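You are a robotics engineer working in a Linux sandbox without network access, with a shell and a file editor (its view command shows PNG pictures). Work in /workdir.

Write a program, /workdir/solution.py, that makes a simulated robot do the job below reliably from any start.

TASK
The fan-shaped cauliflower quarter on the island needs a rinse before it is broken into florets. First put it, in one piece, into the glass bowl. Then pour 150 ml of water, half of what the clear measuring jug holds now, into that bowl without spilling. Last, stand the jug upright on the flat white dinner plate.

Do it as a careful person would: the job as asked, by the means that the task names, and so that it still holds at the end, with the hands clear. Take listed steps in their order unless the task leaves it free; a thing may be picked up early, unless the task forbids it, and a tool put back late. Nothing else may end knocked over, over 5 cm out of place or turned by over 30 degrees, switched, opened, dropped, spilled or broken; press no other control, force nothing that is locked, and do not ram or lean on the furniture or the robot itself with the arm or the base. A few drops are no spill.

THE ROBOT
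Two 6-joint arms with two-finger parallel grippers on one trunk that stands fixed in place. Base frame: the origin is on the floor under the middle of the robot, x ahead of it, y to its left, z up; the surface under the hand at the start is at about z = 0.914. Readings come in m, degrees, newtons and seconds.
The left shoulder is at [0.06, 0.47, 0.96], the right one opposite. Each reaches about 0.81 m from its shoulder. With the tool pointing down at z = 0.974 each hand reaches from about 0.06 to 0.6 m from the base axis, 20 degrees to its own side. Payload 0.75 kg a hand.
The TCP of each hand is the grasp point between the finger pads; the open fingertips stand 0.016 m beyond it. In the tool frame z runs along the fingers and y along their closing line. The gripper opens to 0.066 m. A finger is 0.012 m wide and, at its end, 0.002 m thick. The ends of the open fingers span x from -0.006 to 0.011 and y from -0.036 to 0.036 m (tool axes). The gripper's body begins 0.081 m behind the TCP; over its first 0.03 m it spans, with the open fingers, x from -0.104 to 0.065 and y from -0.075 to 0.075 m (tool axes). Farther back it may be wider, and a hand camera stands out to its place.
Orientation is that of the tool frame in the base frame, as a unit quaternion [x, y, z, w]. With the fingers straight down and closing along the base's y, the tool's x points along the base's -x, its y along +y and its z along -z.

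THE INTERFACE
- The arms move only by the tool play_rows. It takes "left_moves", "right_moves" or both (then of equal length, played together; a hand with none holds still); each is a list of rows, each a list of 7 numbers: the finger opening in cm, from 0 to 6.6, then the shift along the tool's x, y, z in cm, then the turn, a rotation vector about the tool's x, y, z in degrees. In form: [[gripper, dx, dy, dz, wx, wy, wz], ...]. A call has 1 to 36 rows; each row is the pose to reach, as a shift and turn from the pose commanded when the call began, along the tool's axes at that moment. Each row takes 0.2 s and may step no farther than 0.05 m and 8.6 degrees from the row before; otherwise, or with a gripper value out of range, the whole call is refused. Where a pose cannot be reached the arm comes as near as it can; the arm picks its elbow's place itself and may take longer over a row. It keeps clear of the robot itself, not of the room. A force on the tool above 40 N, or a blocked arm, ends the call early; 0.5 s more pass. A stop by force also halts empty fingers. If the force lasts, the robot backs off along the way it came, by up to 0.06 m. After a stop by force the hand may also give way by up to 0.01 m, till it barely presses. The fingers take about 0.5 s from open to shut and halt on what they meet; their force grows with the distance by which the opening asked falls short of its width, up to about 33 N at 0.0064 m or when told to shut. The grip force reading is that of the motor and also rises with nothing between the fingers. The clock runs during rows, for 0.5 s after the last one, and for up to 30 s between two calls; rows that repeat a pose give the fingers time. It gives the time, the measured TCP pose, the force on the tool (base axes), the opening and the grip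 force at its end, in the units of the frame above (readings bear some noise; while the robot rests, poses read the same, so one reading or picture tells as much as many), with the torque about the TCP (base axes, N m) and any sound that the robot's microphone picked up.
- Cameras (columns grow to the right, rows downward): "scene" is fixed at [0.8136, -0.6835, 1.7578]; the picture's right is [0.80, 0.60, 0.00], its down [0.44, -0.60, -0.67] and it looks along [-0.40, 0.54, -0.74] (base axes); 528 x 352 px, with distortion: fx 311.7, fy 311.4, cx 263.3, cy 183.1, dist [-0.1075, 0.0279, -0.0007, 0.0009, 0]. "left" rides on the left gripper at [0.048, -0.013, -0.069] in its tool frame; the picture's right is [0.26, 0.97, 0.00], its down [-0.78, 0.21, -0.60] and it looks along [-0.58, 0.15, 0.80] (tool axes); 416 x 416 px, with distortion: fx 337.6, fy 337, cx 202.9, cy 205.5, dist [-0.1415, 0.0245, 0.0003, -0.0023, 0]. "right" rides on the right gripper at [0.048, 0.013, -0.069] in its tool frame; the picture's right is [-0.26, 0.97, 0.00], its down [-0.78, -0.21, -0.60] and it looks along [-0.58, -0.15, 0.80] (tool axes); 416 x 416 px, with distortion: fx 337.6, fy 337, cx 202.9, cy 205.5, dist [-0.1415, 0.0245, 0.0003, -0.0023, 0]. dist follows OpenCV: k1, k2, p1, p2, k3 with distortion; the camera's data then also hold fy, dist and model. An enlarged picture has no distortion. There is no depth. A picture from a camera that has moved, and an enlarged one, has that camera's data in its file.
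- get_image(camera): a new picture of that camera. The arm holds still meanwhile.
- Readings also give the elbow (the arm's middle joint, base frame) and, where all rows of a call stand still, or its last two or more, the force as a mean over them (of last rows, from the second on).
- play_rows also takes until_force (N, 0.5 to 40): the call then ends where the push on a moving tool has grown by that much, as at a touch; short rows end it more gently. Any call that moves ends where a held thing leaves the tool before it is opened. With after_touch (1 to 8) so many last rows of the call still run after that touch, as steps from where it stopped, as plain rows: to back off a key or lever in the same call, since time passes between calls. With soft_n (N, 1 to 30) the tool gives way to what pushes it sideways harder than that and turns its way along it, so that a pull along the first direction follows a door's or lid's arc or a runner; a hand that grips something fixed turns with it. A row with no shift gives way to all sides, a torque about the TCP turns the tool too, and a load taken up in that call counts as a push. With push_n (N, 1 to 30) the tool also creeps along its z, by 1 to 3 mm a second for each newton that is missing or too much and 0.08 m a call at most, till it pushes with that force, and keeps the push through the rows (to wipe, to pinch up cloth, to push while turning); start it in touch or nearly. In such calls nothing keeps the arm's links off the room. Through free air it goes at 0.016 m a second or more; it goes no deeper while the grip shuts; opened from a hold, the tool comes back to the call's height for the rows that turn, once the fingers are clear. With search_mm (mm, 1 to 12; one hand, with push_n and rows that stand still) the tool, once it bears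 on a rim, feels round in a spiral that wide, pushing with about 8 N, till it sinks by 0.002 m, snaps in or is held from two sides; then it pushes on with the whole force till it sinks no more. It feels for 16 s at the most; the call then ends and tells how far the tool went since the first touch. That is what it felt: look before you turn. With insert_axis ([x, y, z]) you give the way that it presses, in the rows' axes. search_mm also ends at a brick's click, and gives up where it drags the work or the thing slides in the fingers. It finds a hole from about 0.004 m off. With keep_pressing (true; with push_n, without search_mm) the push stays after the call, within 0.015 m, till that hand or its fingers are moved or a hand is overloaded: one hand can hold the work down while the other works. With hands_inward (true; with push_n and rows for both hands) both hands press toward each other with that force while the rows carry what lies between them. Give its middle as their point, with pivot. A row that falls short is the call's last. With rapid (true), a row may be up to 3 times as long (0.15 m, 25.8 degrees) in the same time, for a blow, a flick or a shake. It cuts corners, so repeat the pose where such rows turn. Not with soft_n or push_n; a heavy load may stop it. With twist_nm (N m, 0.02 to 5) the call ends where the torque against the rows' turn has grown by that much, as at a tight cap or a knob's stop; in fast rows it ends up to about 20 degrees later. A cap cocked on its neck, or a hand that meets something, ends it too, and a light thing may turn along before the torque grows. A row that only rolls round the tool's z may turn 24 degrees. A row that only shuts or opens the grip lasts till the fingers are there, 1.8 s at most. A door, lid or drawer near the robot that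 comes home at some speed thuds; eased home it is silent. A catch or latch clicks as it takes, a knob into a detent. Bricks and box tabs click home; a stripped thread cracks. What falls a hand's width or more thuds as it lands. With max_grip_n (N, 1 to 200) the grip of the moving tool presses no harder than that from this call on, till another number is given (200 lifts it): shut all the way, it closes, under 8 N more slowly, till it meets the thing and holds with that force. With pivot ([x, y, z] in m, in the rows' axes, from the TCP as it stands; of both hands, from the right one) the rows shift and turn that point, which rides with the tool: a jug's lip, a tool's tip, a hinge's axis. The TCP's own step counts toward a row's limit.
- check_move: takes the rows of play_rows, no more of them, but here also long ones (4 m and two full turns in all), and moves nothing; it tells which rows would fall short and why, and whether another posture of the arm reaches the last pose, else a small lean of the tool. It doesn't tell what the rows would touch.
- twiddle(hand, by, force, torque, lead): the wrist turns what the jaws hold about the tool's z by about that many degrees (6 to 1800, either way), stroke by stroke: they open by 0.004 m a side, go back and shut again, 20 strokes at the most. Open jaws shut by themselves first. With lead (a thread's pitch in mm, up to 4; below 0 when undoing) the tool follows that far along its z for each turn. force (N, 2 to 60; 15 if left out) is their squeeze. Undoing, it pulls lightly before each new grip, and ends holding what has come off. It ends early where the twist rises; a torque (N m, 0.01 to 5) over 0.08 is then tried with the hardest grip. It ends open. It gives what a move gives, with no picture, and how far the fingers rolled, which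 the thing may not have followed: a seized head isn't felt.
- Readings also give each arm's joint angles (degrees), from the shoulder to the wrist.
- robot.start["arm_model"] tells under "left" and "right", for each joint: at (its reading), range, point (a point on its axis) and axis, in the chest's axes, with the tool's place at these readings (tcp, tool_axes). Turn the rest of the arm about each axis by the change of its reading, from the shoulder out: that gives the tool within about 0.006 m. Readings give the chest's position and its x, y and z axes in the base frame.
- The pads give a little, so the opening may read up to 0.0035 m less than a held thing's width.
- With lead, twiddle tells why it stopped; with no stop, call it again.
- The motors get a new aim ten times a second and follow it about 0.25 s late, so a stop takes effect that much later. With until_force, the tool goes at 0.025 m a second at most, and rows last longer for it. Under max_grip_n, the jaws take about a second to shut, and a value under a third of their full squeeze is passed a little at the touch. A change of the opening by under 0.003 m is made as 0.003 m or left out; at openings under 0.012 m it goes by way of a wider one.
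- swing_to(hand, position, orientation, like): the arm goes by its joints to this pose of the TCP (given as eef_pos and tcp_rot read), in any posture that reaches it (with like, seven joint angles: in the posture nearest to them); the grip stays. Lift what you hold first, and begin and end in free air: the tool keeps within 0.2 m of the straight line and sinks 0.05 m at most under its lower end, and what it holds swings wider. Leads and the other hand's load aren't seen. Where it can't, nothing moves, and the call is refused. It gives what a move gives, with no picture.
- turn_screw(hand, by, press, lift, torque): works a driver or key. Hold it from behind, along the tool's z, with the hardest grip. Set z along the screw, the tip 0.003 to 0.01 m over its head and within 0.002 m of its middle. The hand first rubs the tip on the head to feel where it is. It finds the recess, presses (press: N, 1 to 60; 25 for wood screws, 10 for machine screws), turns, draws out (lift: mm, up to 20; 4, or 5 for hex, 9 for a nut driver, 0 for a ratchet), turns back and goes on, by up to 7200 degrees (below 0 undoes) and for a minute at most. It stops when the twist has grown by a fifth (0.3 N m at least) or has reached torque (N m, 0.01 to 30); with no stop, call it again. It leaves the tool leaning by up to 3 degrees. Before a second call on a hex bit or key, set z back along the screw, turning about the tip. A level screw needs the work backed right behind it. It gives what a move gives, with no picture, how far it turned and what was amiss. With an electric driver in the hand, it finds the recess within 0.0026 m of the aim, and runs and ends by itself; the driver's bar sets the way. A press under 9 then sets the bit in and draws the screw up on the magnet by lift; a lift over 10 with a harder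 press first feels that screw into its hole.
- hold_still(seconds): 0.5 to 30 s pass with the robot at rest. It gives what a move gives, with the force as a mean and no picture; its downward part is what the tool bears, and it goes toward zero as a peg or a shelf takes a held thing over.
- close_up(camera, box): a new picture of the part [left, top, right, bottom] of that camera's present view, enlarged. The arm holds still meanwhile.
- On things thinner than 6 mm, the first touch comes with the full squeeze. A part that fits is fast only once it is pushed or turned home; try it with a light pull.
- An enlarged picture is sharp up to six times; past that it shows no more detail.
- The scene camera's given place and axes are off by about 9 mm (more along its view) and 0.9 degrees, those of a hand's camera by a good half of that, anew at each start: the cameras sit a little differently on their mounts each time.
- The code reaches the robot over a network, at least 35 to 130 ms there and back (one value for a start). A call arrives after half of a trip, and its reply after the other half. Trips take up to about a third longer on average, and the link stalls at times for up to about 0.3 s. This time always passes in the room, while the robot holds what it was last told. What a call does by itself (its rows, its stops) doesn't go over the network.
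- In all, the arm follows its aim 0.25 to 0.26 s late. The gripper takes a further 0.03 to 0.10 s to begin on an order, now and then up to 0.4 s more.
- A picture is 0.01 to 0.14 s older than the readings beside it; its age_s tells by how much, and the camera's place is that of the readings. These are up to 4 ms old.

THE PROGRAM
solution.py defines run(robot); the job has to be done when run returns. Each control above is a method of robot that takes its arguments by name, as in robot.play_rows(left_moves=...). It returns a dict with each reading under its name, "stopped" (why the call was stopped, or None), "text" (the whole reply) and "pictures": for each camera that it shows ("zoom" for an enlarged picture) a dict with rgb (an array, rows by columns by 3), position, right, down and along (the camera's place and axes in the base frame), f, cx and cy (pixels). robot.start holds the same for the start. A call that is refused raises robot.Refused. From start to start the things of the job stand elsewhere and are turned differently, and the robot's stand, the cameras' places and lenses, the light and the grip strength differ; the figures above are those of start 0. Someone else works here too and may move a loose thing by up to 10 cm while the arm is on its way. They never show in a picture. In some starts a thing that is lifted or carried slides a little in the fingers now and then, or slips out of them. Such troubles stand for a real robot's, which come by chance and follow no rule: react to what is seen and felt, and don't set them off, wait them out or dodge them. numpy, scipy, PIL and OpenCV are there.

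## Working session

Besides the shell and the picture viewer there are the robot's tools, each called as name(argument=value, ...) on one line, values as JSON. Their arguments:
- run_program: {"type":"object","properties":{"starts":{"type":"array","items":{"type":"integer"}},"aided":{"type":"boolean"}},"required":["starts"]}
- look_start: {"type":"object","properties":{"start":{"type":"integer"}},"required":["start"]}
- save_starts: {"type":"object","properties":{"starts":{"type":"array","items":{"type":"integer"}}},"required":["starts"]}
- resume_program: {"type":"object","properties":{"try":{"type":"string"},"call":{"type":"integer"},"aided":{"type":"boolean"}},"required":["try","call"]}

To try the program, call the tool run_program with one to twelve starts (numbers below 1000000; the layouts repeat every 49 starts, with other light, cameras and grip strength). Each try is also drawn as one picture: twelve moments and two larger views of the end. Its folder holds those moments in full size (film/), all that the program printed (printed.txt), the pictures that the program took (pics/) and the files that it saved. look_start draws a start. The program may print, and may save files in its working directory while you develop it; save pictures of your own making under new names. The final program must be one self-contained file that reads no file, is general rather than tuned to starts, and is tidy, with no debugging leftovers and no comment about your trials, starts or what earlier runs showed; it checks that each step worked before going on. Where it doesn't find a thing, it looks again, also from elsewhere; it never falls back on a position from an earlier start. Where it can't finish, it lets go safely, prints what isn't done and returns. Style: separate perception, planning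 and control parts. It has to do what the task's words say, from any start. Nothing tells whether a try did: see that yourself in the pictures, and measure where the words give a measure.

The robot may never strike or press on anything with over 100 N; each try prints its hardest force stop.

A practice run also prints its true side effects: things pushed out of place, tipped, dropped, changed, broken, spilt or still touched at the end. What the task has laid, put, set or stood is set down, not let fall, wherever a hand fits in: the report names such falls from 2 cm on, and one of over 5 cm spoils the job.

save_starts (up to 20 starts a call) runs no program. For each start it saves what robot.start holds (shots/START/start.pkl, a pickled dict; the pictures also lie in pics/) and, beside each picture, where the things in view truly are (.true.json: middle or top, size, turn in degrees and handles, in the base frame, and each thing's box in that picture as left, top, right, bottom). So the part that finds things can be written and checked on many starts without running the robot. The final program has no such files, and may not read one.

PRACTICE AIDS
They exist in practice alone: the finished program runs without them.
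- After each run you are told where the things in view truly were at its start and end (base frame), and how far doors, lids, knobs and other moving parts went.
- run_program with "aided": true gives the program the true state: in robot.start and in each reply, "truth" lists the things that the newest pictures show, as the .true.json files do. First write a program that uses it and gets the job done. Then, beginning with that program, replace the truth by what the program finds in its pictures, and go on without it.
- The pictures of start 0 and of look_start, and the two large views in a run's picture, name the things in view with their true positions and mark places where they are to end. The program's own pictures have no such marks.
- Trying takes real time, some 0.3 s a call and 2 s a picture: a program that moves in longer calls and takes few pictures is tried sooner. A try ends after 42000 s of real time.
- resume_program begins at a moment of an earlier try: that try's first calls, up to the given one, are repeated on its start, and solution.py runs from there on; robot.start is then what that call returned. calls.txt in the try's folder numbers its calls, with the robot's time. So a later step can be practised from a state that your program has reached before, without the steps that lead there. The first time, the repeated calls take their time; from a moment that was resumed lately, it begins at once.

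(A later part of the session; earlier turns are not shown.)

```bash
cd /workdir; cat src/a_geometry.py src/c_edges.py src/d_shapes.py
```

```text
import collections
import contextlib
import copy
import heapq
import itertools
import re

import cv2
import numpy as np
from scipy import ndimage
from scipy.spatial.transform import Rotation

# ----------------------------------------------------------------------------
# Geometry
# ----------------------------------------------------------------------------

X, Y, Z = np.eye(3)
TABLE = 0.914
PORTION = 150.0


def unit(v):
    v = np.asarray(v, float)
    return v / (np.linalg.norm(v, axis=-1, keepdims=True) + 1e-12)


def heading(deg):
    """Level unit vector(s) at the given bearing."""
    a = np.radians(deg)
    return np.stack([np.cos(a), np.sin(a), np.zeros_like(a)], -1)


def bearing(v):
    return float(np.degrees(np.arctan2(v[1], v[0])))


def wrap(deg):
    return (deg + 180.0) % 360.0 - 180.0


def rotation(rotvec_deg):
    return cv2.Rodrigues(np.radians(np.asarray(rotvec_deg, float)))[0]


def rotvec(matrix):
    return Rotation.from_matrix(matrix[:3, :3]).as_rotvec(degrees=True)


def pose(turn=np.eye(3), place=(0, 0, 0)):
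    T = np.eye(4)
    T[:3, :3], T[:3, 3] = turn, place
    return T


def inverse(T):
    return np.linalg.inv(T)


def apply(T, points):
    return np.asarray(points, float) @ T[:3, :3].T + T[:3, 3]


def frame(z_axis, y_axis, place):
    """The pose with this z axis whose y axis is nearest to the given one."""
    z = unit(z_axis)
    y = unit(y_axis - z * np.dot(y_axis, z))
    return pose(np.column_stack([np.cross(y, z), y, z]), place)


def aimed(towards, pitch, place):
    """The tool pointing at a bearing and pitched down, its fingers closing level."""
    ahead = heading(towards)
    return frame(ahead * np.cos(np.radians(pitch)) - Z * np.sin(np.radians(pitch)), np.cross(Z, ahead), place)


def shifted(T, by):
    return pose(T[:3, :3], T[:3, 3] + by)


def backed(T, distance):
    """The tool pose drawn back along its own fingers."""
    return shifted(T, -distance * T[:3, 2])


def turned(T, rotvec_deg, centre):
    R = rotation(rotvec_deg)
    return pose(R @ T[:3, :3], centre + R @ (T[:3, 3] - centre))


def spins(T, angles):
    return [turned(T, Z * a, T[:3, 3]) for a in angles]


def upright_turn(T):
    """The shortest turn from upright to the lean of T."""
    return pose(rotation(unit(np.cross(Z, T[:3, 2])) * tilt_of(T)))


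def standing(place, yaw=0.0, height=TABLE):
    return pose(rotation(Z * yaw), (place[0], place[1], height))


def yaw_of(T):
    return bearing(T[:3, 0])


def tilt_of(T):
    return float(np.degrees(np.arccos(np.clip(T[2, 2], -1, 1))))


def gap(A, B):
    """Distance (m) and angle (degrees) between two poses."""
    return np.linalg.norm(A[:3, 3] - B[:3, 3]), np.linalg.norm(rotvec(inverse(A) @ B))


def level_distance(a, b):
    return float(np.hypot(a[0] - b[0], a[1] - b[1]))


def between(A, B, step, turn):
    """Poses after A up to B, at most step (m) and turn (degrees) apart."""
    distance, angle = gap(A, B)
    count = max(1, int(np.ceil(max(distance / step, angle / turn))))
    spin = rotvec(inverse(A) @ B)
    return [pose(A[:3, :3] @ rotation(spin * s), A[:3, 3] + (B[:3, 3] - A[:3, 3]) * s)
            for s in np.arange(1, count + 1) / count]


def through(poses, step, turn):
    """The path from the first pose through the others, in short steps."""
    return poses[:1] + [T for A, B in zip(poses, poses[1:]) for T in between(A, B, step, turn)]


# ----------------------------------------------------------------------------
# Perception: pictures, and outlines fitted to their edges
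# ----------------------------------------------------------------------------

# What an edge looks like: the mix of log colour channels that falls when it is
# crossed outwards, or None for any step or thin line.
PALE = (-0.7, 0.0, 1.0)
DARK = (-1.0, 0.0, 0.0)
LINE = None


class View:
    """A picture with its camera; doubt is how far the camera's height (m) and tilt (degrees) may be off."""

    def __init__(self, picture, doubt=(0.009, 1.0)):
        self.doubt = doubt
        axes = np.column_stack([picture[k] for k in ("right", "down", "along")])
        self.pose = pose(Rotation.from_matrix(axes).as_matrix(), picture["position"])
        self.focal = np.array([picture["f"], picture.get("fy", picture["f"])], float)
        self.centre = np.array([picture["cx"], picture["cy"]], float)
        self.lens = np.array(picture.get("dist", np.zeros(5)), float)
        self.rgb = np.asarray(picture["rgb"])
        self.size = np.array(self.rgb.shape[1::-1])
        self.log = cv2.GaussianBlur(np.log(self.rgb.astype(np.float32) + 15), (0, 0), 0.6)
        self.hidden = np.zeros(self.rgb.shape[:2], bool)
        self.edges = {}

    @property
    def eye(self):
        return self.pose[:3, 3]

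    def halved(self):
        """The same view at half the resolution, in which soft edges are sharper."""
        half = copy.copy(self)
        half.rgb = cv2.resize(self.rgb, None, fx=0.5, fy=0.5, interpolation=cv2.INTER_AREA)
        half.focal, half.centre, half.size = self.focal / 2, self.centre / 2 - 0.25, self.size // 2
        half.log, half.hidden, half.edges = np.log(half.rgb.astype(np.float32) + 15), self.hidden[::2, ::2], {}
        return half

    def project(self, points):
        local = apply(inverse(self.pose), points)
        depth = np.maximum(local[..., 2], 1e-3)
        x, y = local[..., 0] / depth, local[..., 1] / depth
        k1, k2, p1, p2 = self.lens[:4]
        r2 = np.minimum(x * x + y * y, 2.0)
        scale = 1 + k1 * r2 + k2 * r2 * r2
        u = x * scale + 2 * p1 * x * y + p2 * (r2 + 2 * x * x)
        v = y * scale + p1 * (r2 + 2 * y * y) + 2 * p2 * x * y
        return np.stack([u, v], -1) * self.focal + self.centre

    def hide_arm(self, balls):
        """Disregard what is dark in and around the balls that cover an arm."""
        discs = np.zeros(self.hidden.shape, np.uint8)
        for ball in balls[apply(inverse(self.pose), balls[:, :3])[:, 2] > 0.05]:
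            u, v = np.clip(self.project(ball[:3]), -5000, 5000).astype(int).tolist()
            cv2.circle(discs, (u, v), int(self.scale(ball[:3]) * (ball[3] + 0.02)), 1, -1)
        dark = ndimage.binary_opening((discs > 0) & (self.log.max(axis=2) < np.log(110)), iterations=2)
        self.hidden |= ndimage.binary_dilation(dark, iterations=4)

    def hide_solid(self, corners):
        """Disregard the part of the picture that a convex solid covers."""
        cover = np.zeros(self.hidden.shape, np.uint8)
        cv2.fillConvexPoly(cover, cv2.convexHull(self.project(corners).astype(np.int32)), 1)
        self.hidden |= ndimage.binary_dilation(cover, iterations=5)

    def scale(self, point):
        """Pixels to the metre at a point."""
        return self.focal[0] / max((point - self.eye) @ self.pose[:3, 2], 0.02)

    def frames(self, pixels, margin=2):
        return np.all((pixels > margin) & (pixels < self.size - 1 - margin), axis=-1)

    def shows(self, pixels):
        u, v = np.moveaxis(np.clip(pixels, 0, self.size - 1).astype(int), -1, 0)
        return self.frames(pixels) & ~self.hidden[v, u]

    def sample(self, pixels, image=None):
        image = self.log if image is None else image
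        grid = pixels.reshape(len(pixels), -1, 2).astype(np.float32)
        values = cv2.remap(image, grid, None, cv2.INTER_LINEAR, borderMode=cv2.BORDER_REPLICATE)
        return values.reshape(pixels.shape[:-1] + image.shape[2:])

    def edge_profiles(self, pixels, normals, kind, reach):
        """Edge strength (0 to 1) at each offset from -reach to reach along the normals."""
        across = np.arange(-reach - 4, reach + 5)
        line = pixels[:, None] + across[None, :, None] * normals[:, None]
        sideways = normals[:, None, ::-1] * (1, -1)
        strip = np.mean([self.sample(line + s * sideways) for s in (-3, -1.5, 0, 1.5, 3)], axis=0)
        if kind is LINE:
            slope = ndimage.gaussian_filter1d(strip, 0.8, axis=1, order=1)
            bend = ndimage.correlate1d(strip, [-0.3, -0.15, 0.9, -0.15, -0.3], axis=1)
            energy = np.sqrt(np.mean(slope ** 2 + bend ** 2, axis=2))
            half = 0.025
        else:
            energy = np.maximum(-ndimage.gaussian_filter1d(strip @ kind, 0.8, axis=1, order=1), 0)
            half = 0.04
        crest = energy / (ndimage.maximum_filter1d(energy, 5, axis=1) + 1e-9)
        strength = energy ** 2 / (energy ** 2 + half ** 2) * crest ** 4
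        return (strength * self.shows(line))[:, 4:-4]

    def edge_maps(self, kind, slack):
        """For each of 12 directions of the normal, how clearly such an edge passes within slack pixels."""
        if kind not in self.edges:
            image = self.log if kind is LINE else self.log @ np.float32(kind)[:, None]
            du, dv, duu, duv, dvv = (ndimage.gaussian_filter(image, (0.7, 0.7, 0), order=order) for order in
                                     ((0, 1, 0), (1, 0, 0), (0, 2, 0), (1, 1, 0), (2, 0, 0)))
            maps = []
            for c, s, _ in heading(np.arange(12) * 30.0).astype(np.float32):
                stroke = np.zeros((7, 7), np.float32)
                for k in np.linspace(-3, 3, 13):
                    stroke[round(3 + k * c), round(3 - k * s)] += 1 / 13
                slope = cv2.filter2D(c * du + s * dv, -1, stroke)
                if kind is LINE:
                    bend = cv2.filter2D(c * c * duu + 2 * c * s * duv + s * s * dvv, -1, stroke)
                    power = np.mean(slope ** 2 + bend ** 2, axis=2) / 0.025 ** 2
                else:
                    power = np.minimum(slope, 0) ** 2 / 0.04 ** 2
                maps.append(power / (power + 1) * ~self.hidden)
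            self.edges[kind] = maps
        disc = cv2.getStructuringElement(cv2.MORPH_ELLIPSE, (2 * slack + 1,) * 2)
        maps = np.array([cv2.dilate(m, disc) for m in self.edges[kind]])
        return maps - 0.35 * (np.roll(maps, 3, axis=0) + np.roll(maps, -3, axis=0))


class Curve:
    """Points on an edge, each with the edge's direction and a direction that leads outwards."""

    def __init__(self, points, along, outward, kind):
        self.points, self.along, self.outward, self.kind = points, along, outward, kind

    @classmethod
    def through(cls, corners, inside, kind, spacing=0.003):
        """The polyline through the corners; inside is a point on its inner side."""
        corners = np.asarray(corners, float)
        points, along = [], []
        for a, b in zip(corners, corners[1:]):
            count = max(1, round(np.linalg.norm(b - a) / spacing))
            points += [a + (b - a) * (i + 0.5) / count for i in range(count)]
            along += [unit(b - a)] * count
        return cls(np.array(points), np.array(along), unit(np.array(points) - inside), kind)

    @classmethod
    def ring(cls, radius, height, kind, count=72):
        outward = heading(np.arange(count) * 360 / count)
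        points = outward * np.reshape(radius, (-1, 1)) + Z * height
        return cls(points, unit(np.roll(points, -1, 0) - np.roll(points, 1, 0)), outward, kind)

    def part(self, keep, outward=None):
        outward = self.outward[keep] if outward is None else np.tile(outward, (keep.sum(), 1))
        return Curve(self.points[keep], self.along[keep], outward, self.kind)

    def tube(self, eye, axis, half_along_axis, half_across):
        """The two edges that the eye sees of a bar of oval section which follows this curve."""
        sideways = unit(np.cross(self.along, eye - self.points))
        across = np.cross(self.along, axis)
        edge = ((sideways @ axis)[:, None] * axis * half_along_axis ** 2
                + np.sum(sideways * across, axis=1, keepdims=True) * across * half_across ** 2)
        edge /= np.sqrt(np.sum(edge * sideways, axis=1, keepdims=True))
        return [Curve(self.points + s * edge, self.along, s * sideways, self.kind) for s in (-1, 1)]

    def seen(self, view, T):
        """Pixels and outward normals of the curve on a thing at pose T."""
        pixels, ahead, out = view.project(apply(T, [self.points, self.points + 1e-4 * self.along,
                                                    self.points + 1e-4 * self.outward]))
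        normals = unit(ahead - pixels)[:, ::-1] * (1, -1)
        flip = np.sum(normals * (out - pixels), axis=1) < 0
        return pixels, np.where(flip[:, None], -normals, normals)


def outline_of(shape, view, T):
    return shape(apply(inverse(T), view.eye))


def agreement(view, shape, T, slack=1):
    """How well (0 to 1) the shape's outline at pose T lies on the picture's edges."""
    total = count = 0
    for curve in outline_of(shape, view, T):
        pixels, normals = curve.seen(view, T)
        total += view.edge_profiles(pixels, normals, curve.kind, slack).max(axis=1).sum()
        count += np.where(view.shows(pixels), 1.0, 0.3).sum()
    return total / max(count, 1)


def align(view, shape, placed, spread, widest):
    """Pull an outline onto the picture's edges, searching ever more narrowly from widest pixels down.

    placed(x) is the thing's pose for the unknowns x, expected at 0 with the given spread.
    """
    spread = np.asarray(spread, float)
    x = np.zeros(len(spread))
    for width in (w for w in (12, 10, 8, 6, 4, 3, 2, 1.5, 1, 1) if w <= widest):
        T = placed(x * spread)
        nudged = [placed((x + 0.01 * e) * spread) for e in np.eye(len(x))]
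        offsets = np.arange(-int(3 * width), int(3 * width) + 1)
        slopes, profiles = [], []
        for curve in outline_of(shape, view, T):
            pixels, normals = curve.seen(view, T)
            moved = view.project(np.array([apply(N, curve.points) for N in nudged])) - pixels
            slopes.append(np.sum(moved * normals, axis=2).T / 0.01)
            profiles.append(view.edge_profiles(pixels, normals, curve.kind, offsets[-1]))
        slope, profile = np.vstack(slopes), np.vstack(profiles)
        step = np.zeros(len(x))
        for _ in range(5):
            pull = profile * np.exp(-0.5 * ((offsets - (slope @ step)[:, None]) / width) ** 2)
            mass = pull.sum(axis=1) + 1e-9
            weight = 0.3 * mass / (mass + 0.3) / width ** 2
            target = pull @ offsets / mass
            step = np.linalg.solve(slope.T @ (slope * weight[:, None]) + np.eye(len(x)),
                                   slope.T @ (weight * target) - x)
        x = x + step
    return placed(x * spread)


def scan(view, shape, guesses, reach, step, keep):
    """Slide each guessed pose over a level grid; the best places, well apart, come first."""
    middle = apply(guesses[0], np.vstack([c.points for c in outline_of(shape, view, guesses[0])]).mean(axis=0))
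    slack = max(1, round(0.6 * step * view.scale(middle)))
    xs, ys = (np.arange(-r, r + step / 2, step) for r in np.broadcast_to(reach, 2))
    grid = np.stack(np.broadcast_arrays(xs[:, None], ys, 0.0), -1).reshape(-1, 3)
    grid = grid[view.frames(view.project(middle + grid), -0.3 * view.size[1])]
    tiles = np.round(grid / 0.2) @ (1000, 1, 0)
    scores, maps = np.zeros((len(guesses), len(grid))), {}
    for (i, guess), tile in itertools.product(enumerate(guesses), np.unique(tiles)):
        shifts = grid[tiles == tile]
        T = shifted(guess, shifts.mean(axis=0))
        total = count = 0
        for curve in outline_of(shape, view, T):
            if curve.kind not in maps:
                maps[curve.kind] = view.edge_maps(curve.kind, slack)
            normals = curve.seen(view, T)[1][::2]
            direction = np.round(np.arctan2(normals[:, 1], normals[:, 0]) * 6 / np.pi).astype(int) % 12
            pixels = view.project(apply(guess, curve.points[::2]) + shifts[:, None])
            u, v = np.moveaxis(np.clip(pixels + 0.5, 0, view.size - 1).astype(int), -1, 0)
            shown = view.shows(pixels)
            total = total + np.sum(maps[curve.kind][direction, v, u] * shown, axis=1)
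            count = count + np.sum(np.where(shown, 1.0, 0.4), axis=1)
        scores[i, tiles == tile] = total / count
    found = []
    while len(found) < keep and scores.size and scores.max() > 0:
        i, j = np.unravel_index(scores.argmax(), scores.shape)
        found.append((scores[i, j], shifted(guesses[i], grid[j])))
        alike = np.array([gap(guesses[i], g)[1] < 25 for g in guesses])
        scores[np.ix_(alike, np.linalg.norm(grid - grid[j], axis=1) < 4 * step)] = 0
    return found


# ----------------------------------------------------------------------------
# Perception: the shapes of the things
# ----------------------------------------------------------------------------


def finger_outline(_eye):
    """The open fingers as their own camera sees them (tool frame)."""
    corners = np.array([(10.7, 42.9, 0), (8.3, 32.9, 16), (-3, 33.5, 16), (-9.7, 33.5, -25)]) / 1000
    return [Curve.through(corners * (1, side, 1), np.array([0.003, side * 0.037, 0]), DARK, 0.0012)
            for side in (-1, 1)]


def finger_solids(opening):
    """The corners of the two fingers (tool frame)."""
    corners = np.array([(8.3, 0, 16), (-3, 0, 16), (-9.7, 0, -25), (-14, 0, -50), (10.7, 10, 0), (15, 26, -26),
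                        (5, 40, -50)]) / 1000
    return [(corners + Y * opening / 2) * (1, side, 1) for side in (-1, 1)]


class Thing:
    """A kind of thing: its outline, the cone that covers it (SOLID) and the ball that shows all of it (SIZE)."""

    SOLID = SIZE = None

    @classmethod
    def resting(cls, T):
        """The pose on the table that is nearest to T."""
        return standing(T[:3, 3])

    @classmethod
    def middle(cls, T):
        return apply(T, Z * cls.SOLID[2] / 2)

    @classmethod
    def search(cls, place, _level):
        """The poses and the outline with which to look for it in a wide picture."""
        return [standing(place)], cls.outline


class Quarter(Thing):
    """The cauliflower quarter about its centre of mass, lying on its curd.

    Two fan-shaped cut faces and the flat coring cut between them, over a round curd.
    It also rests propped on its broad end, with the floret at its narrow end raised.
    """

    HEIGHT = 0.038
    PROPPED, PROPPED_HEIGHT = rotation((50.1, 18.2, -0.6)), 0.047
    SOLID = (0.06, 0.065, 0.12)
    SIZE = 0.08
    RIMS = [np.array(rim) / 1000 for rim in (
        [(48, -31, 40), (56, -32, 29), (62, -30, 18), (65, -24, 7), (66, -17, -3), (61, -4, -11),
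         (57, 6, -15), (51, 16, -16), (45, 20, -12), (44, 26, -17), (41, 32, -20), (29, 46, -16),
         (20, 53, -11), (12, 57, -3), (7, 56, 6), (0, 65, 8), (-9, 73, 12), (-15, 73, 21), (-23, 69, 36)],
        [(-23, 69, 36), (-30, 68, 29), (-36, 65, 22), (-41, 57, 15), (-45, 47, 9), (-44, 38, 8),
         (-50, 37, 3), (-54, 32, -3), (-57, 21, -9), (-60, 12, -13), (-58, 2, -13), (-55, -3, -11),
         (-57, -10, -14), (-55, -24, -15), (-50, -37, -12), (-43, -48, -7), (-35, -51, 1),
         (-30, -57, 5), (-21, -60, 14), (-13, -59, 22), (-9, -55, 27)],
        [(-9, -55, 27), (0, -53, 29), (10, -47, 32), (20, -45, 34), (29, -41, 36), (41, -39, 38),
         (48, -31, 40)])]
    NORMALS = unit([(0.717, 0.520, 0.464), (-0.714, -0.130, 0.688), (-0.181, -0.093, 0.979)])
    OFFSETS = np.array([0.0370, 0.0323, 0.0335])
    CURD = np.array([
        (15, -29, -35), (-22, 22, -33), (-20, -19, -38), (6, 31, -33), (-29, -36, -31), (16, -48, 2),
        (-36, 14, -32), (-33, -55, -6), (-37, 56, 5), (22, -50, 14), (-40, 20, -28), (25, 32, -29),
        (-4, 60, -6), (-46, -38, -20), (-7, 5, -38), (-48, -13, -23), (28, 41, -22)]) / 1000
    POINTS = np.vstack([CURD] + RIMS)
    RIM_CURVES = [Curve.through(rim, rim.mean(axis=0), PALE) for rim in RIMS]

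    @classmethod
    def propped(cls, T):
        return tilt_of(T) > 25

    @classmethod
    def resting(cls, T):
        return pose(T[:3, :3], (*T[:2, 3], TABLE + (cls.PROPPED_HEIGHT if cls.propped(T) else cls.HEIGHT)))

    @classmethod
    def middle(cls, T):
        return T[:3, 3]

    @classmethod
    def search(cls, place, _level):
        return [T for turn in (np.eye(3), cls.PROPPED)
                for T in spins(cls.resting(pose(turn, place)), range(0, 360, 30))], cls.outline

    @classmethod
    def outline(cls, eye):
        facing = (cls.NORMALS @ eye - cls.OFFSETS) / np.linalg.norm(eye) > 0.1
        curves = list(itertools.compress(cls.RIM_CURVES, facing))
        for fan, rim in zip(facing, cls.RIMS[:2]):
            if fan != facing[2]:
                curves.append(Curve.through(rim[[0, -1]], np.zeros(3), PALE))
        if facing[0] and facing[2]:
            curves.append(Curve.through(cls.RIMS[0][[0, -1]], np.zeros(3), LINE))
        local = apply(inverse(frame(-eye, np.roll(eye, 1) + X, eye)), cls.POINTS)
        hull = cv2.convexHull((local[:, :2] / local[:, 2:]).astype(np.float32), returnPoints=False).ravel()
        on_seen_rim = np.concatenate([np.zeros(len(cls.CURD), bool)]
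                                     + [np.full(len(rim), f) for rim, f in zip(cls.RIMS, facing)])
        for pair in zip(hull, np.roll(hull, 1)):
            ends = cls.POINTS[list(pair)]
            if not on_seen_rim[list(pair)].all() and np.linalg.norm(ends[0] - ends[1]) < 0.08:
                curves.append(Curve.through(ends, np.zeros(3), PALE, 0.005))
        return curves


class Bowl(Thing):
    """The glass bowl about the middle of its foot: a thick rim above a foot ring."""

    RIM, FOOT = Curve.ring(0.0993, 0.091, PALE), Curve.ring(0.0444, 0.0048, PALE, 36)
    INSIDE = ((0.0, 0.04, 0.055, 0.068, 0.081, 0.093), (0.009, 0.009, 0.017, 0.032, 0.058, 0.094))
    SOLID = (0.075, 0.106, 0.1)
    SIZE = 0.11

    @classmethod
    def outline(cls, eye):
        return cls.RIM.tube(eye, Z, 0.0028, 0.006) + cls.FOOT.tube(eye, Z, 0.0005, 0.0068)


class Plate(Thing):
    FLOOR, FLOOR_RADIUS = 0.008, 0.077
    EDGES = [Curve.ring(0.135, 0.024, PALE, 90), Curve.ring(FLOOR_RADIUS, 0.0064, LINE, 24)]
    SOLID = (0.135, 0.135, 0.026)
    SIZE = 0.14

    @classmethod
    def outline(cls, _eye):
        return cls.EDGES


class Block(Thing):
    """The round chopping block, which only has to be kept clear of."""

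    EDGES = [Curve.ring(0.202, 0.079, LINE, 120)]
    SOLID = (0.205, 0.205, 0.082)
    SIZE = 0.21

    @classmethod
    def outline(cls, _eye):
        return cls.EDGES


class Jug(Thing):
    """The measuring jug about the middle of its base, with x towards the handle."""

    FOOT, TOP, HEIGHT = 0.0517, 0.060, 0.1434
    LIP = np.array([-0.0723, 0, HEIGHT])
    HANDLE = 0.0965
    FLOOR, BORE, FLARE = 0.0024, 0.049, 0.042
    SOLID = (0.053, 0.065, 0.145)
    SIZE = 0.1
    RIM = Curve.ring(TOP + 0.0123 * np.exp(-((np.arange(72) * 5 - 180) / 16) ** 2), HEIGHT, LINE)
    BAR = Curve.through([(TOP, 0, 0.1286)]
                        + [(0.0794 + 0.018 * np.sin(a), 0, 0.1104 + 0.018 * np.cos(a))
                           for a in np.radians(np.arange(0, 91, 15))]
                        + [(0.0946, 0, 0.031)], np.zeros(3), LINE, 0.004)
    BAR_SECTION = (0.0094, 0.005)
    BALLS = np.array([(*(heading(a) * r + Z * z), 0.01) for a in range(0, 360, 30)
                      for r, z in ((0.042, 0.01), (0.044, 0.04), (0.046, 0.07), (0.05, 0.134))]
                     + [(0.095, 0, 0.04, 0.01), (0.095, 0, 0.08, 0.01), (-0.062, 0, 0.134, 0.01)])

    @classmethod
    def resting(cls, T):
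        return standing(T[:3, 3], yaw_of(T))

    @classmethod
    def search(cls, place, level):
        rim = Curve.ring(cls.TOP, cls.HEIGHT, LINE, 48)
        return [standing(place)], lambda eye: [rim] + cls.walls(eye) + cls.water(eye, level)

    @classmethod
    def bottom(cls, eye):
        """The near edges of the base and of the floor inside; the far ones are bent by the water."""
        rings = Curve.ring(cls.FOOT, 0.001, LINE), Curve.ring(cls.BORE, cls.FLOOR, LINE)
        return [ring.part(ring.outward @ unit(eye * (1, 1, 0)) > least) for ring, least in zip(rings, (0, 0.35))]

    @classmethod
    def walls(cls, eye):
        slope = (cls.TOP - cls.FOOT) / cls.HEIGHT
        aside = np.degrees(np.arccos(np.clip((cls.FOOT + slope * eye[2]) / np.hypot(*eye[:2]), -1, 1)))
        return cls.bottom(eye) + [Curve.through([heading(bearing(eye) + s * aside) * (cls.FOOT + slope * z) + Z * z
                                                 for z in (0, 0.115)], Z * 0.05, LINE, 0.005) for s in (-1, 1)]

    @classmethod
    def outline(cls, eye):
        return [cls.RIM] + cls.walls(eye) + cls.BAR.tube(eye, Y, *cls.BAR_SECTION)

    @classmethod
    def water(cls, eye, level):
        """The darker band that the water's side shows: its upper edge and its near lower edge."""
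        top = Curve.ring(cls.BORE + cls.FLARE * (level - cls.FLOOR), level, DARK)
        near = top.outward @ unit(eye * (1, 1, 0))
        return [top.part(np.abs(near) > 0.35, Z), Curve.ring(cls.BORE, cls.FLOOR, DARK).part(near > 0.35, -Z)]

    @classmethod
    def shore(cls, level, middle=0.0):
        """The outline of the line, with its middle this high, where water of this depth meets the near and far wall."""
        ring = Curve.ring(cls.BORE + cls.FLARE * (level - cls.FLOOR), middle, LINE)
        return lambda eye: [ring.part(np.abs(ring.outward @ unit(eye * (1, 1, 0))) > 0.35)]

    @classmethod
    def with_shore(cls, level):
        shore = cls.shore(level, level)
        return lambda eye: cls.outline(eye) + shore(eye)

    @classmethod
    def filled(cls, level):
        return lambda eye: cls.outline(eye) + cls.water(eye, level)

    @classmethod
    def volume(cls, level):
        """The millilitres in the upright jug at this height of the water's surface."""
        depth = level - cls.FLOOR
        return float(np.pi * (cls.BORE + cls.FLARE * depth / 2) ** 2 * depth * 1e6)

    @classmethod
    def level(cls, volume):
        levels = np.linspace(cls.FLOOR, cls.HEIGHT, 50)
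        return float(np.interp(volume, [cls.volume(h) for h in levels], levels))
```

```bash
cd /workdir; cat src/e_find.py src/ee_cameras.py src/f_arm.py
```

```text
# ----------------------------------------------------------------------------
# Perception: finding things in a picture
# ----------------------------------------------------------------------------


def camera_mount_error(view, tool):
    """The correction, in the tool frame, that puts the open fingers where their camera sees them."""
    fits = [align(view, finger_outline, lambda x: tool @ pose(place=x + guess), [0.005] * 3, 10)
            for guess in itertools.product((-0.005, 0, 0.005), (-0.003, 0.003), (0,))]
    return inverse(max(fits, key=lambda T: agreement(view, finger_outline, T))) @ tool


def fit_near(view, shape, T, width=8, shift=0.02, rise=0.0, spin=15.0, lean=0.0):
    """The agreement and pose of a thing near T, seen by a camera whose place and tilt are a little off."""
    def placed(x):
        near = turned(shifted(T, x[:3]), x[3:6], T[:3, 3] + x[:3])
        skewed = turned(near, (x[6], x[7], 0), view.eye)
        return shifted(skewed, (near - skewed)[:3, 3] * (1, 1, 0))

    height, tilt = view.doubt
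    fitted = align(view, shape, placed, [shift, shift, np.hypot(height, rise), lean, lean, spin, tilt, tilt], width)
    return agreement(view, shape, fitted), fitted


def fit_around(view, shape, guesses, reach, rise=0.0, **freedom):
    """Like fit_near, for a thing that lies within reach of one of the guesses."""
    distance = np.linalg.norm(guesses[0][:3, 3] - view.eye)
    sway = np.hypot(np.hypot(view.doubt[0], rise), distance * np.radians(view.doubt[1]))
    heights = (0, -1.3 * sway, 1.3 * sway) if sway > 0.03 * distance else (0,)
    step = max(6 / view.scale(guesses[0][:3, 3]), reach / 16)
    found = scan(view, shape, [shifted(T, Z * h) for T in guesses for h in heights], reach, step, 6)
    starts = [T for _, T in found] + guesses[:1]
    return max((fit_near(view, shape, T, 10, rise=rise, **freedom) for T in starts), key=lambda fit: fit[0])


def nudge(view, shape, T, point, reach):
    """The agreement and pose of a thing near the camera, whose turn is known and whose point is within reach."""
    def fit(start):
        U = align(view, shape, lambda x: turned(shifted(start, x[:3]), x[3:], apply(start, point) + x[:3]),
                  [0.006] * 3 + [1.5] * 3, 4)
        return agreement(view, shape, U), U

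    heights = np.arange(-0.6, 0.61, 0.2) * reach
    found = scan(view, shape, [shifted(T, Z * h) for h in heights], reach, 0.002, 12)
    return max((fit(U) for _, U in found + [(0, T)]),
               key=lambda f: f[0] - 0.04 * (np.linalg.norm(apply(f[1], point) - apply(T, point)) / reach) ** 2)


def unskewed(seen, known, tool):
    """Where a thing is that a hand sees at one pose though it is known to be turned as the other.

    Its seeming lean and turn are the error of the wrist's readings, which swings the camera about the tool.
    """
    return turned(seen, rotvec(known @ inverse(seen)), tool[:3, 3])


def fit_quarter(view, guess, reach):
    """Like fit_around, for a quarter in either resting pose; it looks alike in both, so the guessed one is favoured."""
    fits = [fit_around(view, Quarter.outline, spins(Quarter.resting(pose(turn, guess[:3, 3])), range(0, 360, 15)),
                       reach, lean=1.0) for turn in (np.eye(3), Quarter.PROPPED)]
    return max(fits, key=lambda fit: fit[0] + 0.08 * (Quarter.propped(fit[1]) == Quarter.propped(guess)))


def fit_jug(view, shape, guess, reach):
    """Like fit_around, for a jug that may be turned any way: its body first, then its handle."""
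    fit = fit_around(view, shape, spins(guess, range(0, 360, 30)), reach)
    ways = spins(fit[1], range(0, 360, 2))
    scores = []
    for T in ways:
        sides = Jug.BAR.tube(apply(inverse(T), view.eye), Y, *Jug.BAR_SECTION)
        scores.append(np.mean(np.min([view.edge_profiles(*side.seen(view, T), LINE, 2).max(axis=1)
                                      for side in sides], axis=0)))
    peaks = np.where(scores >= ndimage.maximum_filter1d(scores, 11, mode="wrap"), scores, 0)
    fits = [fit_near(view, shape, ways[i], 3, spin=3) for i in np.argsort(-peaks)[:3]]
    return max(fits + [fit], key=lambda f: f[0])


def water_in(view, T, least, most):
    """The agreement and the millilitres of the water in the jug at T, which is about upright."""
    level = inverse(upright_turn(T)) @ T

    def surface(height):
        return Jug.shore(height), pose(level[:3, :3], apply(T, Z * height))

    heights = np.arange(Jug.level(least), Jug.level(most), 0.0007)
    best = heights[np.argmax([agreement(view, *surface(h), slack=2) for h in heights])]
    shape, flat = surface(best)
    top = align(view, shape, lambda x: turned(shifted(flat, T[:3, 2] * x[0]), (x[1], x[2], 0), flat[:3, 3]),
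                [0.003, 1, 1], 4)
    base = align(view, Jug.bottom, lambda x: shifted(T, T[:3, 2] * x[0]), [0.001], 2)
    volume = Jug.volume(apply(inverse(base), top[:3, 3])[2])
    return agreement(view, shape, top) * (least < volume < most), volume


Sighting = collections.namedtuple("Sighting", "score pose water_score volume eye")
UNSEEN = Sighting(0.0, None, 0.0, None, None)


def sight_held_jug(view, guess, least, most):
    """A Sighting of the jug near the guess. It is sought with water in it, as the shore may pass for the base."""
    freedom, sightings = dict(rise=0.025, lean=6.0, spin=6.0), []
    for volume in np.arange(most - 60, least + 20, -55):
        rough = fit_around(view, Jug.with_shore(Jug.level(volume)), [guess], 0.045, **freedom)[1]
        score, T = fit_near(view, Jug.outline, rough, 4, **freedom)
        sightings.append(Sighting(score, T, *water_in(view, T, least, most), view.eye))
    return max(sightings, key=lambda seen: seen.score + 0.5 * seen.water_score)


def table_outline(view, feet):
    """The corners of the table's top: the wood around the feet of the things that stand on it."""
    cell = 0.01
    axes = [np.arange(low - 0.3, high + 0.3, cell) for low, high in zip(feet.min(axis=0), feet.max(axis=0))]
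    grid = np.stack(np.broadcast_arrays(axes[0][:, None], axes[1], TABLE), -1)
    pixels = view.project(grid)
    colour = view.sample(pixels)
    among = np.zeros(grid.shape[:2], np.uint8)
    cv2.fillConvexPoly(among, cv2.convexHull(((feet - grid[0, 0, :2]) / cell)[:, ::-1].astype(np.int32)), 1)
    warmth = colour[..., 0] - colour[..., 2]
    bare = (among > 0) & (warmth > np.median(warmth[among > 0]) - 0.1)
    off = colour - np.median(colour[bare & (colour[..., 1] >= np.median(colour[bare][:, 1]))], axis=0)
    wood = (np.abs(off.mean(axis=2)) < 0.2) & (np.ptp(off, axis=2) < 0.2) & view.shows(pixels)
    labels = ndimage.label(ndimage.binary_opening(wood, iterations=2))[0]
    top = np.isin(labels, labels[among > 0]) & (labels > 0)
    return cv2.convexHull(np.vstack([grid[top][:, :2], feet]).astype(np.float32))


def paleness(view, centre, radius):
    """The share of a level disc that shows cauliflower white instead of wood or glass."""
    points = np.vstack([centre + heading(np.arange(0, 360, 15.0)) * r for r in np.linspace(0.2, 1, 5) * radius])
    pixels = view.project(points)
    colour = view.sample(pixels[None])[0]
    wood = np.median(view.sample(view.project(centre + heading(np.arange(0, 360, 5.0)) * 0.13)[None])[0], axis=0)
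    shown = view.shows(pixels)
    return np.sum(((colour - wood) @ PALE > 0.15) & shown) / max(shown.sum(), 0.5 * len(points))


class Cameras:
    """Takes pictures and gives them as Views in the frame in which the hands move."""

    def __init__(self, link, hands):
        self.link, self.hands = link, hands
        self.scene_shift = np.zeros(3)
        self.wide = {name: View(picture) for name, picture in link.readings["pictures"].items()}
        self.scene = self.wide["scene"].pose
        self.mount_error = {side: camera_mount_error(self.wide[side], hand.pose) for side, hand in hands.items()}
        self.on_tool = {side: self.mount_error[side] @ inverse(hand.pose) @ self.wide[side].pose
                        for side, hand in hands.items()}

    def present(self, camera):
        """A View that has the camera's present pose."""
        self.wide[camera].pose = (shifted(self.scene, self.scene_shift) if camera == "scene"
                                  else self.hands[camera].pose @ self.on_tool[camera])
        return self.wide[camera]

    def faces(self, camera, point):
        wide = self.present(camera)
        return wide.frames(wide.project(point), 15)

    def box(self, camera, point, radius):
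        """The part of the camera's picture that shows a ball around the point."""
        wide = self.present(camera)
        half = wide.size / wide.size[1] * np.clip(radius * wide.scale(point), wide.size[1] / 12, wide.size[1] / 2)
        middle = np.clip(wide.project(point), half, wide.size - half)
        return np.concatenate([middle - half, middle + half]).astype(int).tolist()

    def view(self, camera, point=None, radius=None):
        """A new picture, enlarged around the point if one is given."""
        if point is None:
            picture = self.link.call("get_image", camera=camera)["pictures"][camera]
        else:
            picture = self.link.call("close_up", camera=camera, box=self.box(camera, point, radius))["pictures"]["zoom"]
        if camera == "scene":
            view = View(picture)
            view.pose = shifted(view.pose, self.scene_shift)
        else:
            view, tool = View(picture, (0.005, 3.0)), self.hands[camera].pose
            view.pose = tool @ self.mount_error[camera] @ inverse(tool) @ view.pose
            for corners in finger_solids(self.hands[camera].width):
                view.hide_solid(apply(tool, corners))
        for hand in self.hands.values():
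            if hand.side != camera:
                view.hide_arm(hand.balls())
        return view


# ----------------------------------------------------------------------------
# Planning: reach and clearance
# ----------------------------------------------------------------------------


class Arm:
    """Closed-form kinematics of one arm, and the room that it takes up."""

    UPPER, FOREARM, HAND = np.hypot(0.3, 0.06), 0.3, 0.2
    CRANK = np.arctan2(0.06, 0.3)
    # With less reach to spare than this, a loaded arm may read its own friction as a great force.
    EASY_SPARE = 0.12
    # Balls (x, y, z, radius) that cover the gripper, in the tool frame.
    BALLS = np.array([(0, 0.025, 0, 0.012), (0, -0.025, 0, 0.012), (0, 0.032, -0.035, 0.018),
                      (0, -0.032, -0.035, 0.018), (0, 0.042, -0.07, 0.025), (0, -0.042, -0.07, 0.025),
                      (0, 0.045, -0.098, 0.032), (0, -0.045, -0.098, 0.032), (0.043, 0, -0.085, 0.022),
                      (-0.075, 0, -0.1, 0.032), (0, 0, -0.115, 0.042), (0, 0, -0.16, 0.04),
                      (0, 0, -0.2, 0.04)])

    def __init__(self, side, start):
        model = start["arm_model"][side]
        self.side = side
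        self.shoulder = np.add(start["chest position"], model["point"][1])
        self.signs = np.array([-1, 1, 1, -1, 1, -1] if side == "left" else [1] * 6)
        self.low, self.high = np.delete(np.array(model["range"], float), 2, axis=0).T

    def solve(self, poses):
        """For each pose: the joint angles (wrist bent forward), the elbow and the reach to spare."""
        poses = np.asarray(poses)
        wrist = poses[:, :3, 3] - self.HAND * poses[:, :3, 2] - self.shoulder
        span = np.linalg.norm(wrist, axis=1)
        spare = self.UPPER + self.FOREARM - span
        span = np.clip(span, 0.05, self.UPPER + self.FOREARM - 1e-5)
        swivel = np.arctan2(wrist[:, 1], wrist[:, 0])
        lean = (np.arctan2(np.hypot(wrist[:, 0], wrist[:, 1]), wrist[:, 2])
                - np.arccos((self.UPPER ** 2 + span ** 2 - self.FOREARM ** 2) / (2 * self.UPPER * span)))
        bend = np.arccos((span ** 2 - self.UPPER ** 2 - self.FOREARM ** 2) / (2 * self.UPPER * self.FOREARM))
        forearm = Rotation.from_euler("ZY", np.column_stack([swivel, lean + bend])).as_matrix()
        M = forearm.transpose(0, 2, 1) @ poses[:, :3, :3]
        joints = np.column_stack([swivel, lean - self.CRANK, bend + self.CRANK,
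                                  np.arctan2(M[:, 1, 2], M[:, 0, 2]), np.arccos(np.clip(M[:, 2, 2], -1, 1)),
                                  np.arctan2(M[:, 2, 1], -M[:, 2, 0])])
        elbow = self.shoulder + self.UPPER * (np.sin(lean)[:, None] * heading(np.degrees(swivel))
                                              + np.cos(lean)[:, None] * Z)
        return np.degrees(joints) * self.signs, elbow, spare

    def tool_poses(self, joints):
        swivel, lean, bend, *wrist = np.radians(np.asarray(joints) * self.signs).T
        upper, forearm = (Rotation.from_euler("ZY", np.column_stack([swivel, a]))
                          for a in (lean + self.CRANK, lean + bend))
        turns = (forearm * Rotation.from_euler("ZYZ", np.column_stack(wrist))).as_matrix()
        places = (self.shoulder + upper.apply(Z * self.UPPER) + forearm.apply(Z * self.FOREARM)
                  + turns[:, :, 2] * self.HAND)
        return [pose(R, p) for R, p in zip(turns, places)]

    def postures(self, poses):
        """The two ways in which the wrist can follow the poses, as joint angles."""
        joints = self.solve(poses)[0]
        for way in (joints, joints * (1, 1, 1, 1, -1, 1) + (0, 0, 0, 180, 0, 180)):
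            way = way.copy()
            way[0] = wrap(way[0])
            yield np.unwrap(way, period=360, axis=0)

    def way(self, poses, now):
        """The joint angles along the poses for an arm that begins near the angles now."""
        return min(self.postures(poses), key=lambda way: np.abs(way[0] - now).sum())

    def play(self, way):
        """The degrees by which the joints stay clear of their stops."""
        return np.minimum(way - self.low, self.high - way).min()

    def strain(self, poses, now=None, loaded=False):
        """How awkward a path is (inf if it cannot be followed), and the posture to begin it in."""
        spare = self.solve(poses)[2].min()
        cost = penalty(spare, 0.008, 0.06)
        if loaded:
            cost = 3 * penalty(spare, 0.012, self.EASY_SPARE) + 12 * penalty(spare, 0.012, 0.07)
        ways = list(self.postures(poses)) if now is None else [self.way(poses, now)]
        costs = [penalty(self.play(way), 5, 30) + 0.3 * penalty(np.abs(way[:, 4]).min(), 5 if loaded else -1, 15)
                 + 0.1 * np.abs(way[:, 3]).max() / 180 for way in ways]
        return cost + min(costs), ways[int(np.argmin(costs))][0]

    def balls(self, poses):
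        """Balls that cover the gripper and the forearm at each pose."""
        poses = np.asarray(poses)
        hand = placed_balls(poses, self.BALLS)
        wrist, elbow = hand[:, -1:], np.insert(self.solve(poses)[1], 3, 0.04, axis=1)[:, None]
        return np.concatenate([hand, wrist + (elbow - wrist) * np.linspace(0.2, 1, 5)[:, None]], axis=1)


def penalty(room, least, ample):
    """0 with ample room, rising to 1 with the least room, inf below that."""
    return np.inf if room < least else max(0.0, (ample - room) / (ample - least)) ** 2


def placed_balls(poses, balls):
    poses = np.asarray(poses)
    centres = balls[:, :3] @ poses[:, :3, :3].transpose(0, 2, 1) + poses[:, None, :3, 3]
    return np.concatenate([centres, np.broadcast_to(balls[:, 3:], centres.shape[:2] + (1,))], axis=2)


def clearance(balls, things):
    """The least gap between the balls and the things ({kind: pose}), each taken as a cone on the table."""
    if not things:
        return np.inf
    x, y, z, radius = np.reshape(balls, (-1, 4)).T[:, :, None]
    cx, cy, foot, top, height = np.array([(*T[:2, 3], *kind.SOLID) for kind, T in things.items()]).T
    beside = np.hypot(x - cx, y - cy) - foot - (top - foot) * np.clip((z - TABLE) / height, 0, 1)
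    above = z - TABLE - height
    outside = np.hypot(np.maximum(beside, 0), np.maximum(above, 0))
    return float(np.min(outside + np.minimum(np.maximum(beside, above), 0) - radius))


def separation(balls, others):
    a, b = np.reshape(balls, (-1, 1, 4)), np.reshape(others, (1, -1, 4))
    return float(np.min(np.linalg.norm(a[..., :3] - b[..., :3], axis=2) - a[..., 3] - b[..., 3]))


def within(outline, T):
    """How far the pose lies inside the table's outline."""
    return cv2.pointPolygonTest(outline, tuple(T[:2, 3]), True)


def without(things, kind):
    return {k: T for k, T in things.items() if k is not kind}


def tool_cost(arm, poses, things, now=None, loaded=False):
    """The cost of taking the tool along the poses (inf if it cannot be done), and the posture to begin in."""
    cost, posture = arm.strain(poses, now, loaded)
    if np.isfinite(cost):
        cost += penalty(clearance(arm.balls(poses), things), 0.012, 0.045)
    return cost, posture


def free_route(arm, start, now, goal, posture, things, other_arm):
    """Legs through free air to a goal in a given posture: (pose, None) goes straight, (pose, joints) swings."""
    def room(poses):
        balls = arm.balls(poses)
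        return min(clearance(balls, things), separation(balls, other_arm) - 0.02,
                   np.min(balls[..., 2] - balls[..., 3]) - TABLE)

    def straight(A, B, joints):
        """The joints at the end of a straight move; None if it is blocked or comes nearer to things than its ends."""
        path = through([A, B], 0.02, 5)
        way, spare = arm.way(path, joints), arm.solve(path)[2]
        followed = (spare.min() > min(0.002, spare[0] - 0.001) and arm.play(way) > min(0, arm.play(way[0]) - 1)
                    and np.abs(np.diff(way, axis=0)).max() < 30)
        return way[-1] if followed and room(path) > min(0.035, room([A]) - 0.005, room([B]) - 0.005) else None

    def exits(T, joints):
        """Short moves from a pose, upwards, towards the shoulder or back along the fingers: (length, pose, joints)."""
        inwards = unit((arm.shoulder - T[:3, 3]) * (1, 1, 0))
        ways = (Z + 0.4 * inwards, 0.5 * Z + inwards, 0.3 * Z - T[:3, 2])
        for length, way in itertools.product(np.arange(0.04, 0.25, 0.04), ways):
            U = shifted(T, length * way)
            if (end := straight(T, U, joints)) is not None:
                yield length, U, end
        yield 0.0, T, joints

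    end = straight(start, goal, now) if gap(start, goal)[0] < 0.15 else None
    if end is not None and np.abs(end - posture).max() < 30:
        return [(goal, None)]
    pairs = sorted(itertools.product(exits(start, now), exits(goal, posture)), key=lambda p: p[0][0] + p[1][0])
    for margin, ((up, A, first), (down, B, last)) in itertools.product((0.045, 0.025), pairs):
        if room(arm.tool_poses(np.linspace(first, last, 30))) > margin:
            return [(A, None)] * bool(up) + [(B, last)] + [(goal, None)] * bool(down)
    return None


def viewpoints(arm, camera, point, distance, things, other_arm, like=None, beside=0.0):
    """Tool poses, with postures, from which the hand's camera has a clear view of the point; best first.

    The camera is aimed this far beside the point, and postures near the one to be like are favoured.
    """
    options, outward = [], bearing(point - arm.shoulder)
    favoured, weight = (outward, 0.0013) if like is None else (bearing(arm.tool_poses([like])[0][:3, 2]), 0.01)
    for aside, pitch, far in itertools.product(range(-120, 121, 15), (55, 65, 75, 85), (0.8, 1.0, 1.25, 1.6)):
        T = aimed(outward + aside, pitch, np.zeros(3))
        eye = T @ camera @ pose(rotation(X * 7))
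        place = point + beside - distance * far * eye[:3, 2]
        T = shifted(T, place - eye[:3, 3])
        cost, posture = arm.strain([T], like)
        if np.isfinite(cost):
            balls, sight = arm.balls([T]), np.insert(np.linspace(place, point, 12)[:-1], 3, 0, axis=1)
            cost += (penalty(clearance(balls, things), 0.035, 0.07) + penalty(separation(balls, other_arm), 0.07, 0.14)
                     + 2 * penalty(separation(sight, other_arm), -0.05, 0.07) + max(0.5 * (far - 1), 2 * (1 - far))
                     + 0.02 * abs(pitch - 75) + weight * abs(wrap(outward + aside - favoured)))
            options.append((cost, T, posture))
    return [option[1:] for option in sorted(options, key=lambda option: option[0]) if np.isfinite(option[0])]
```

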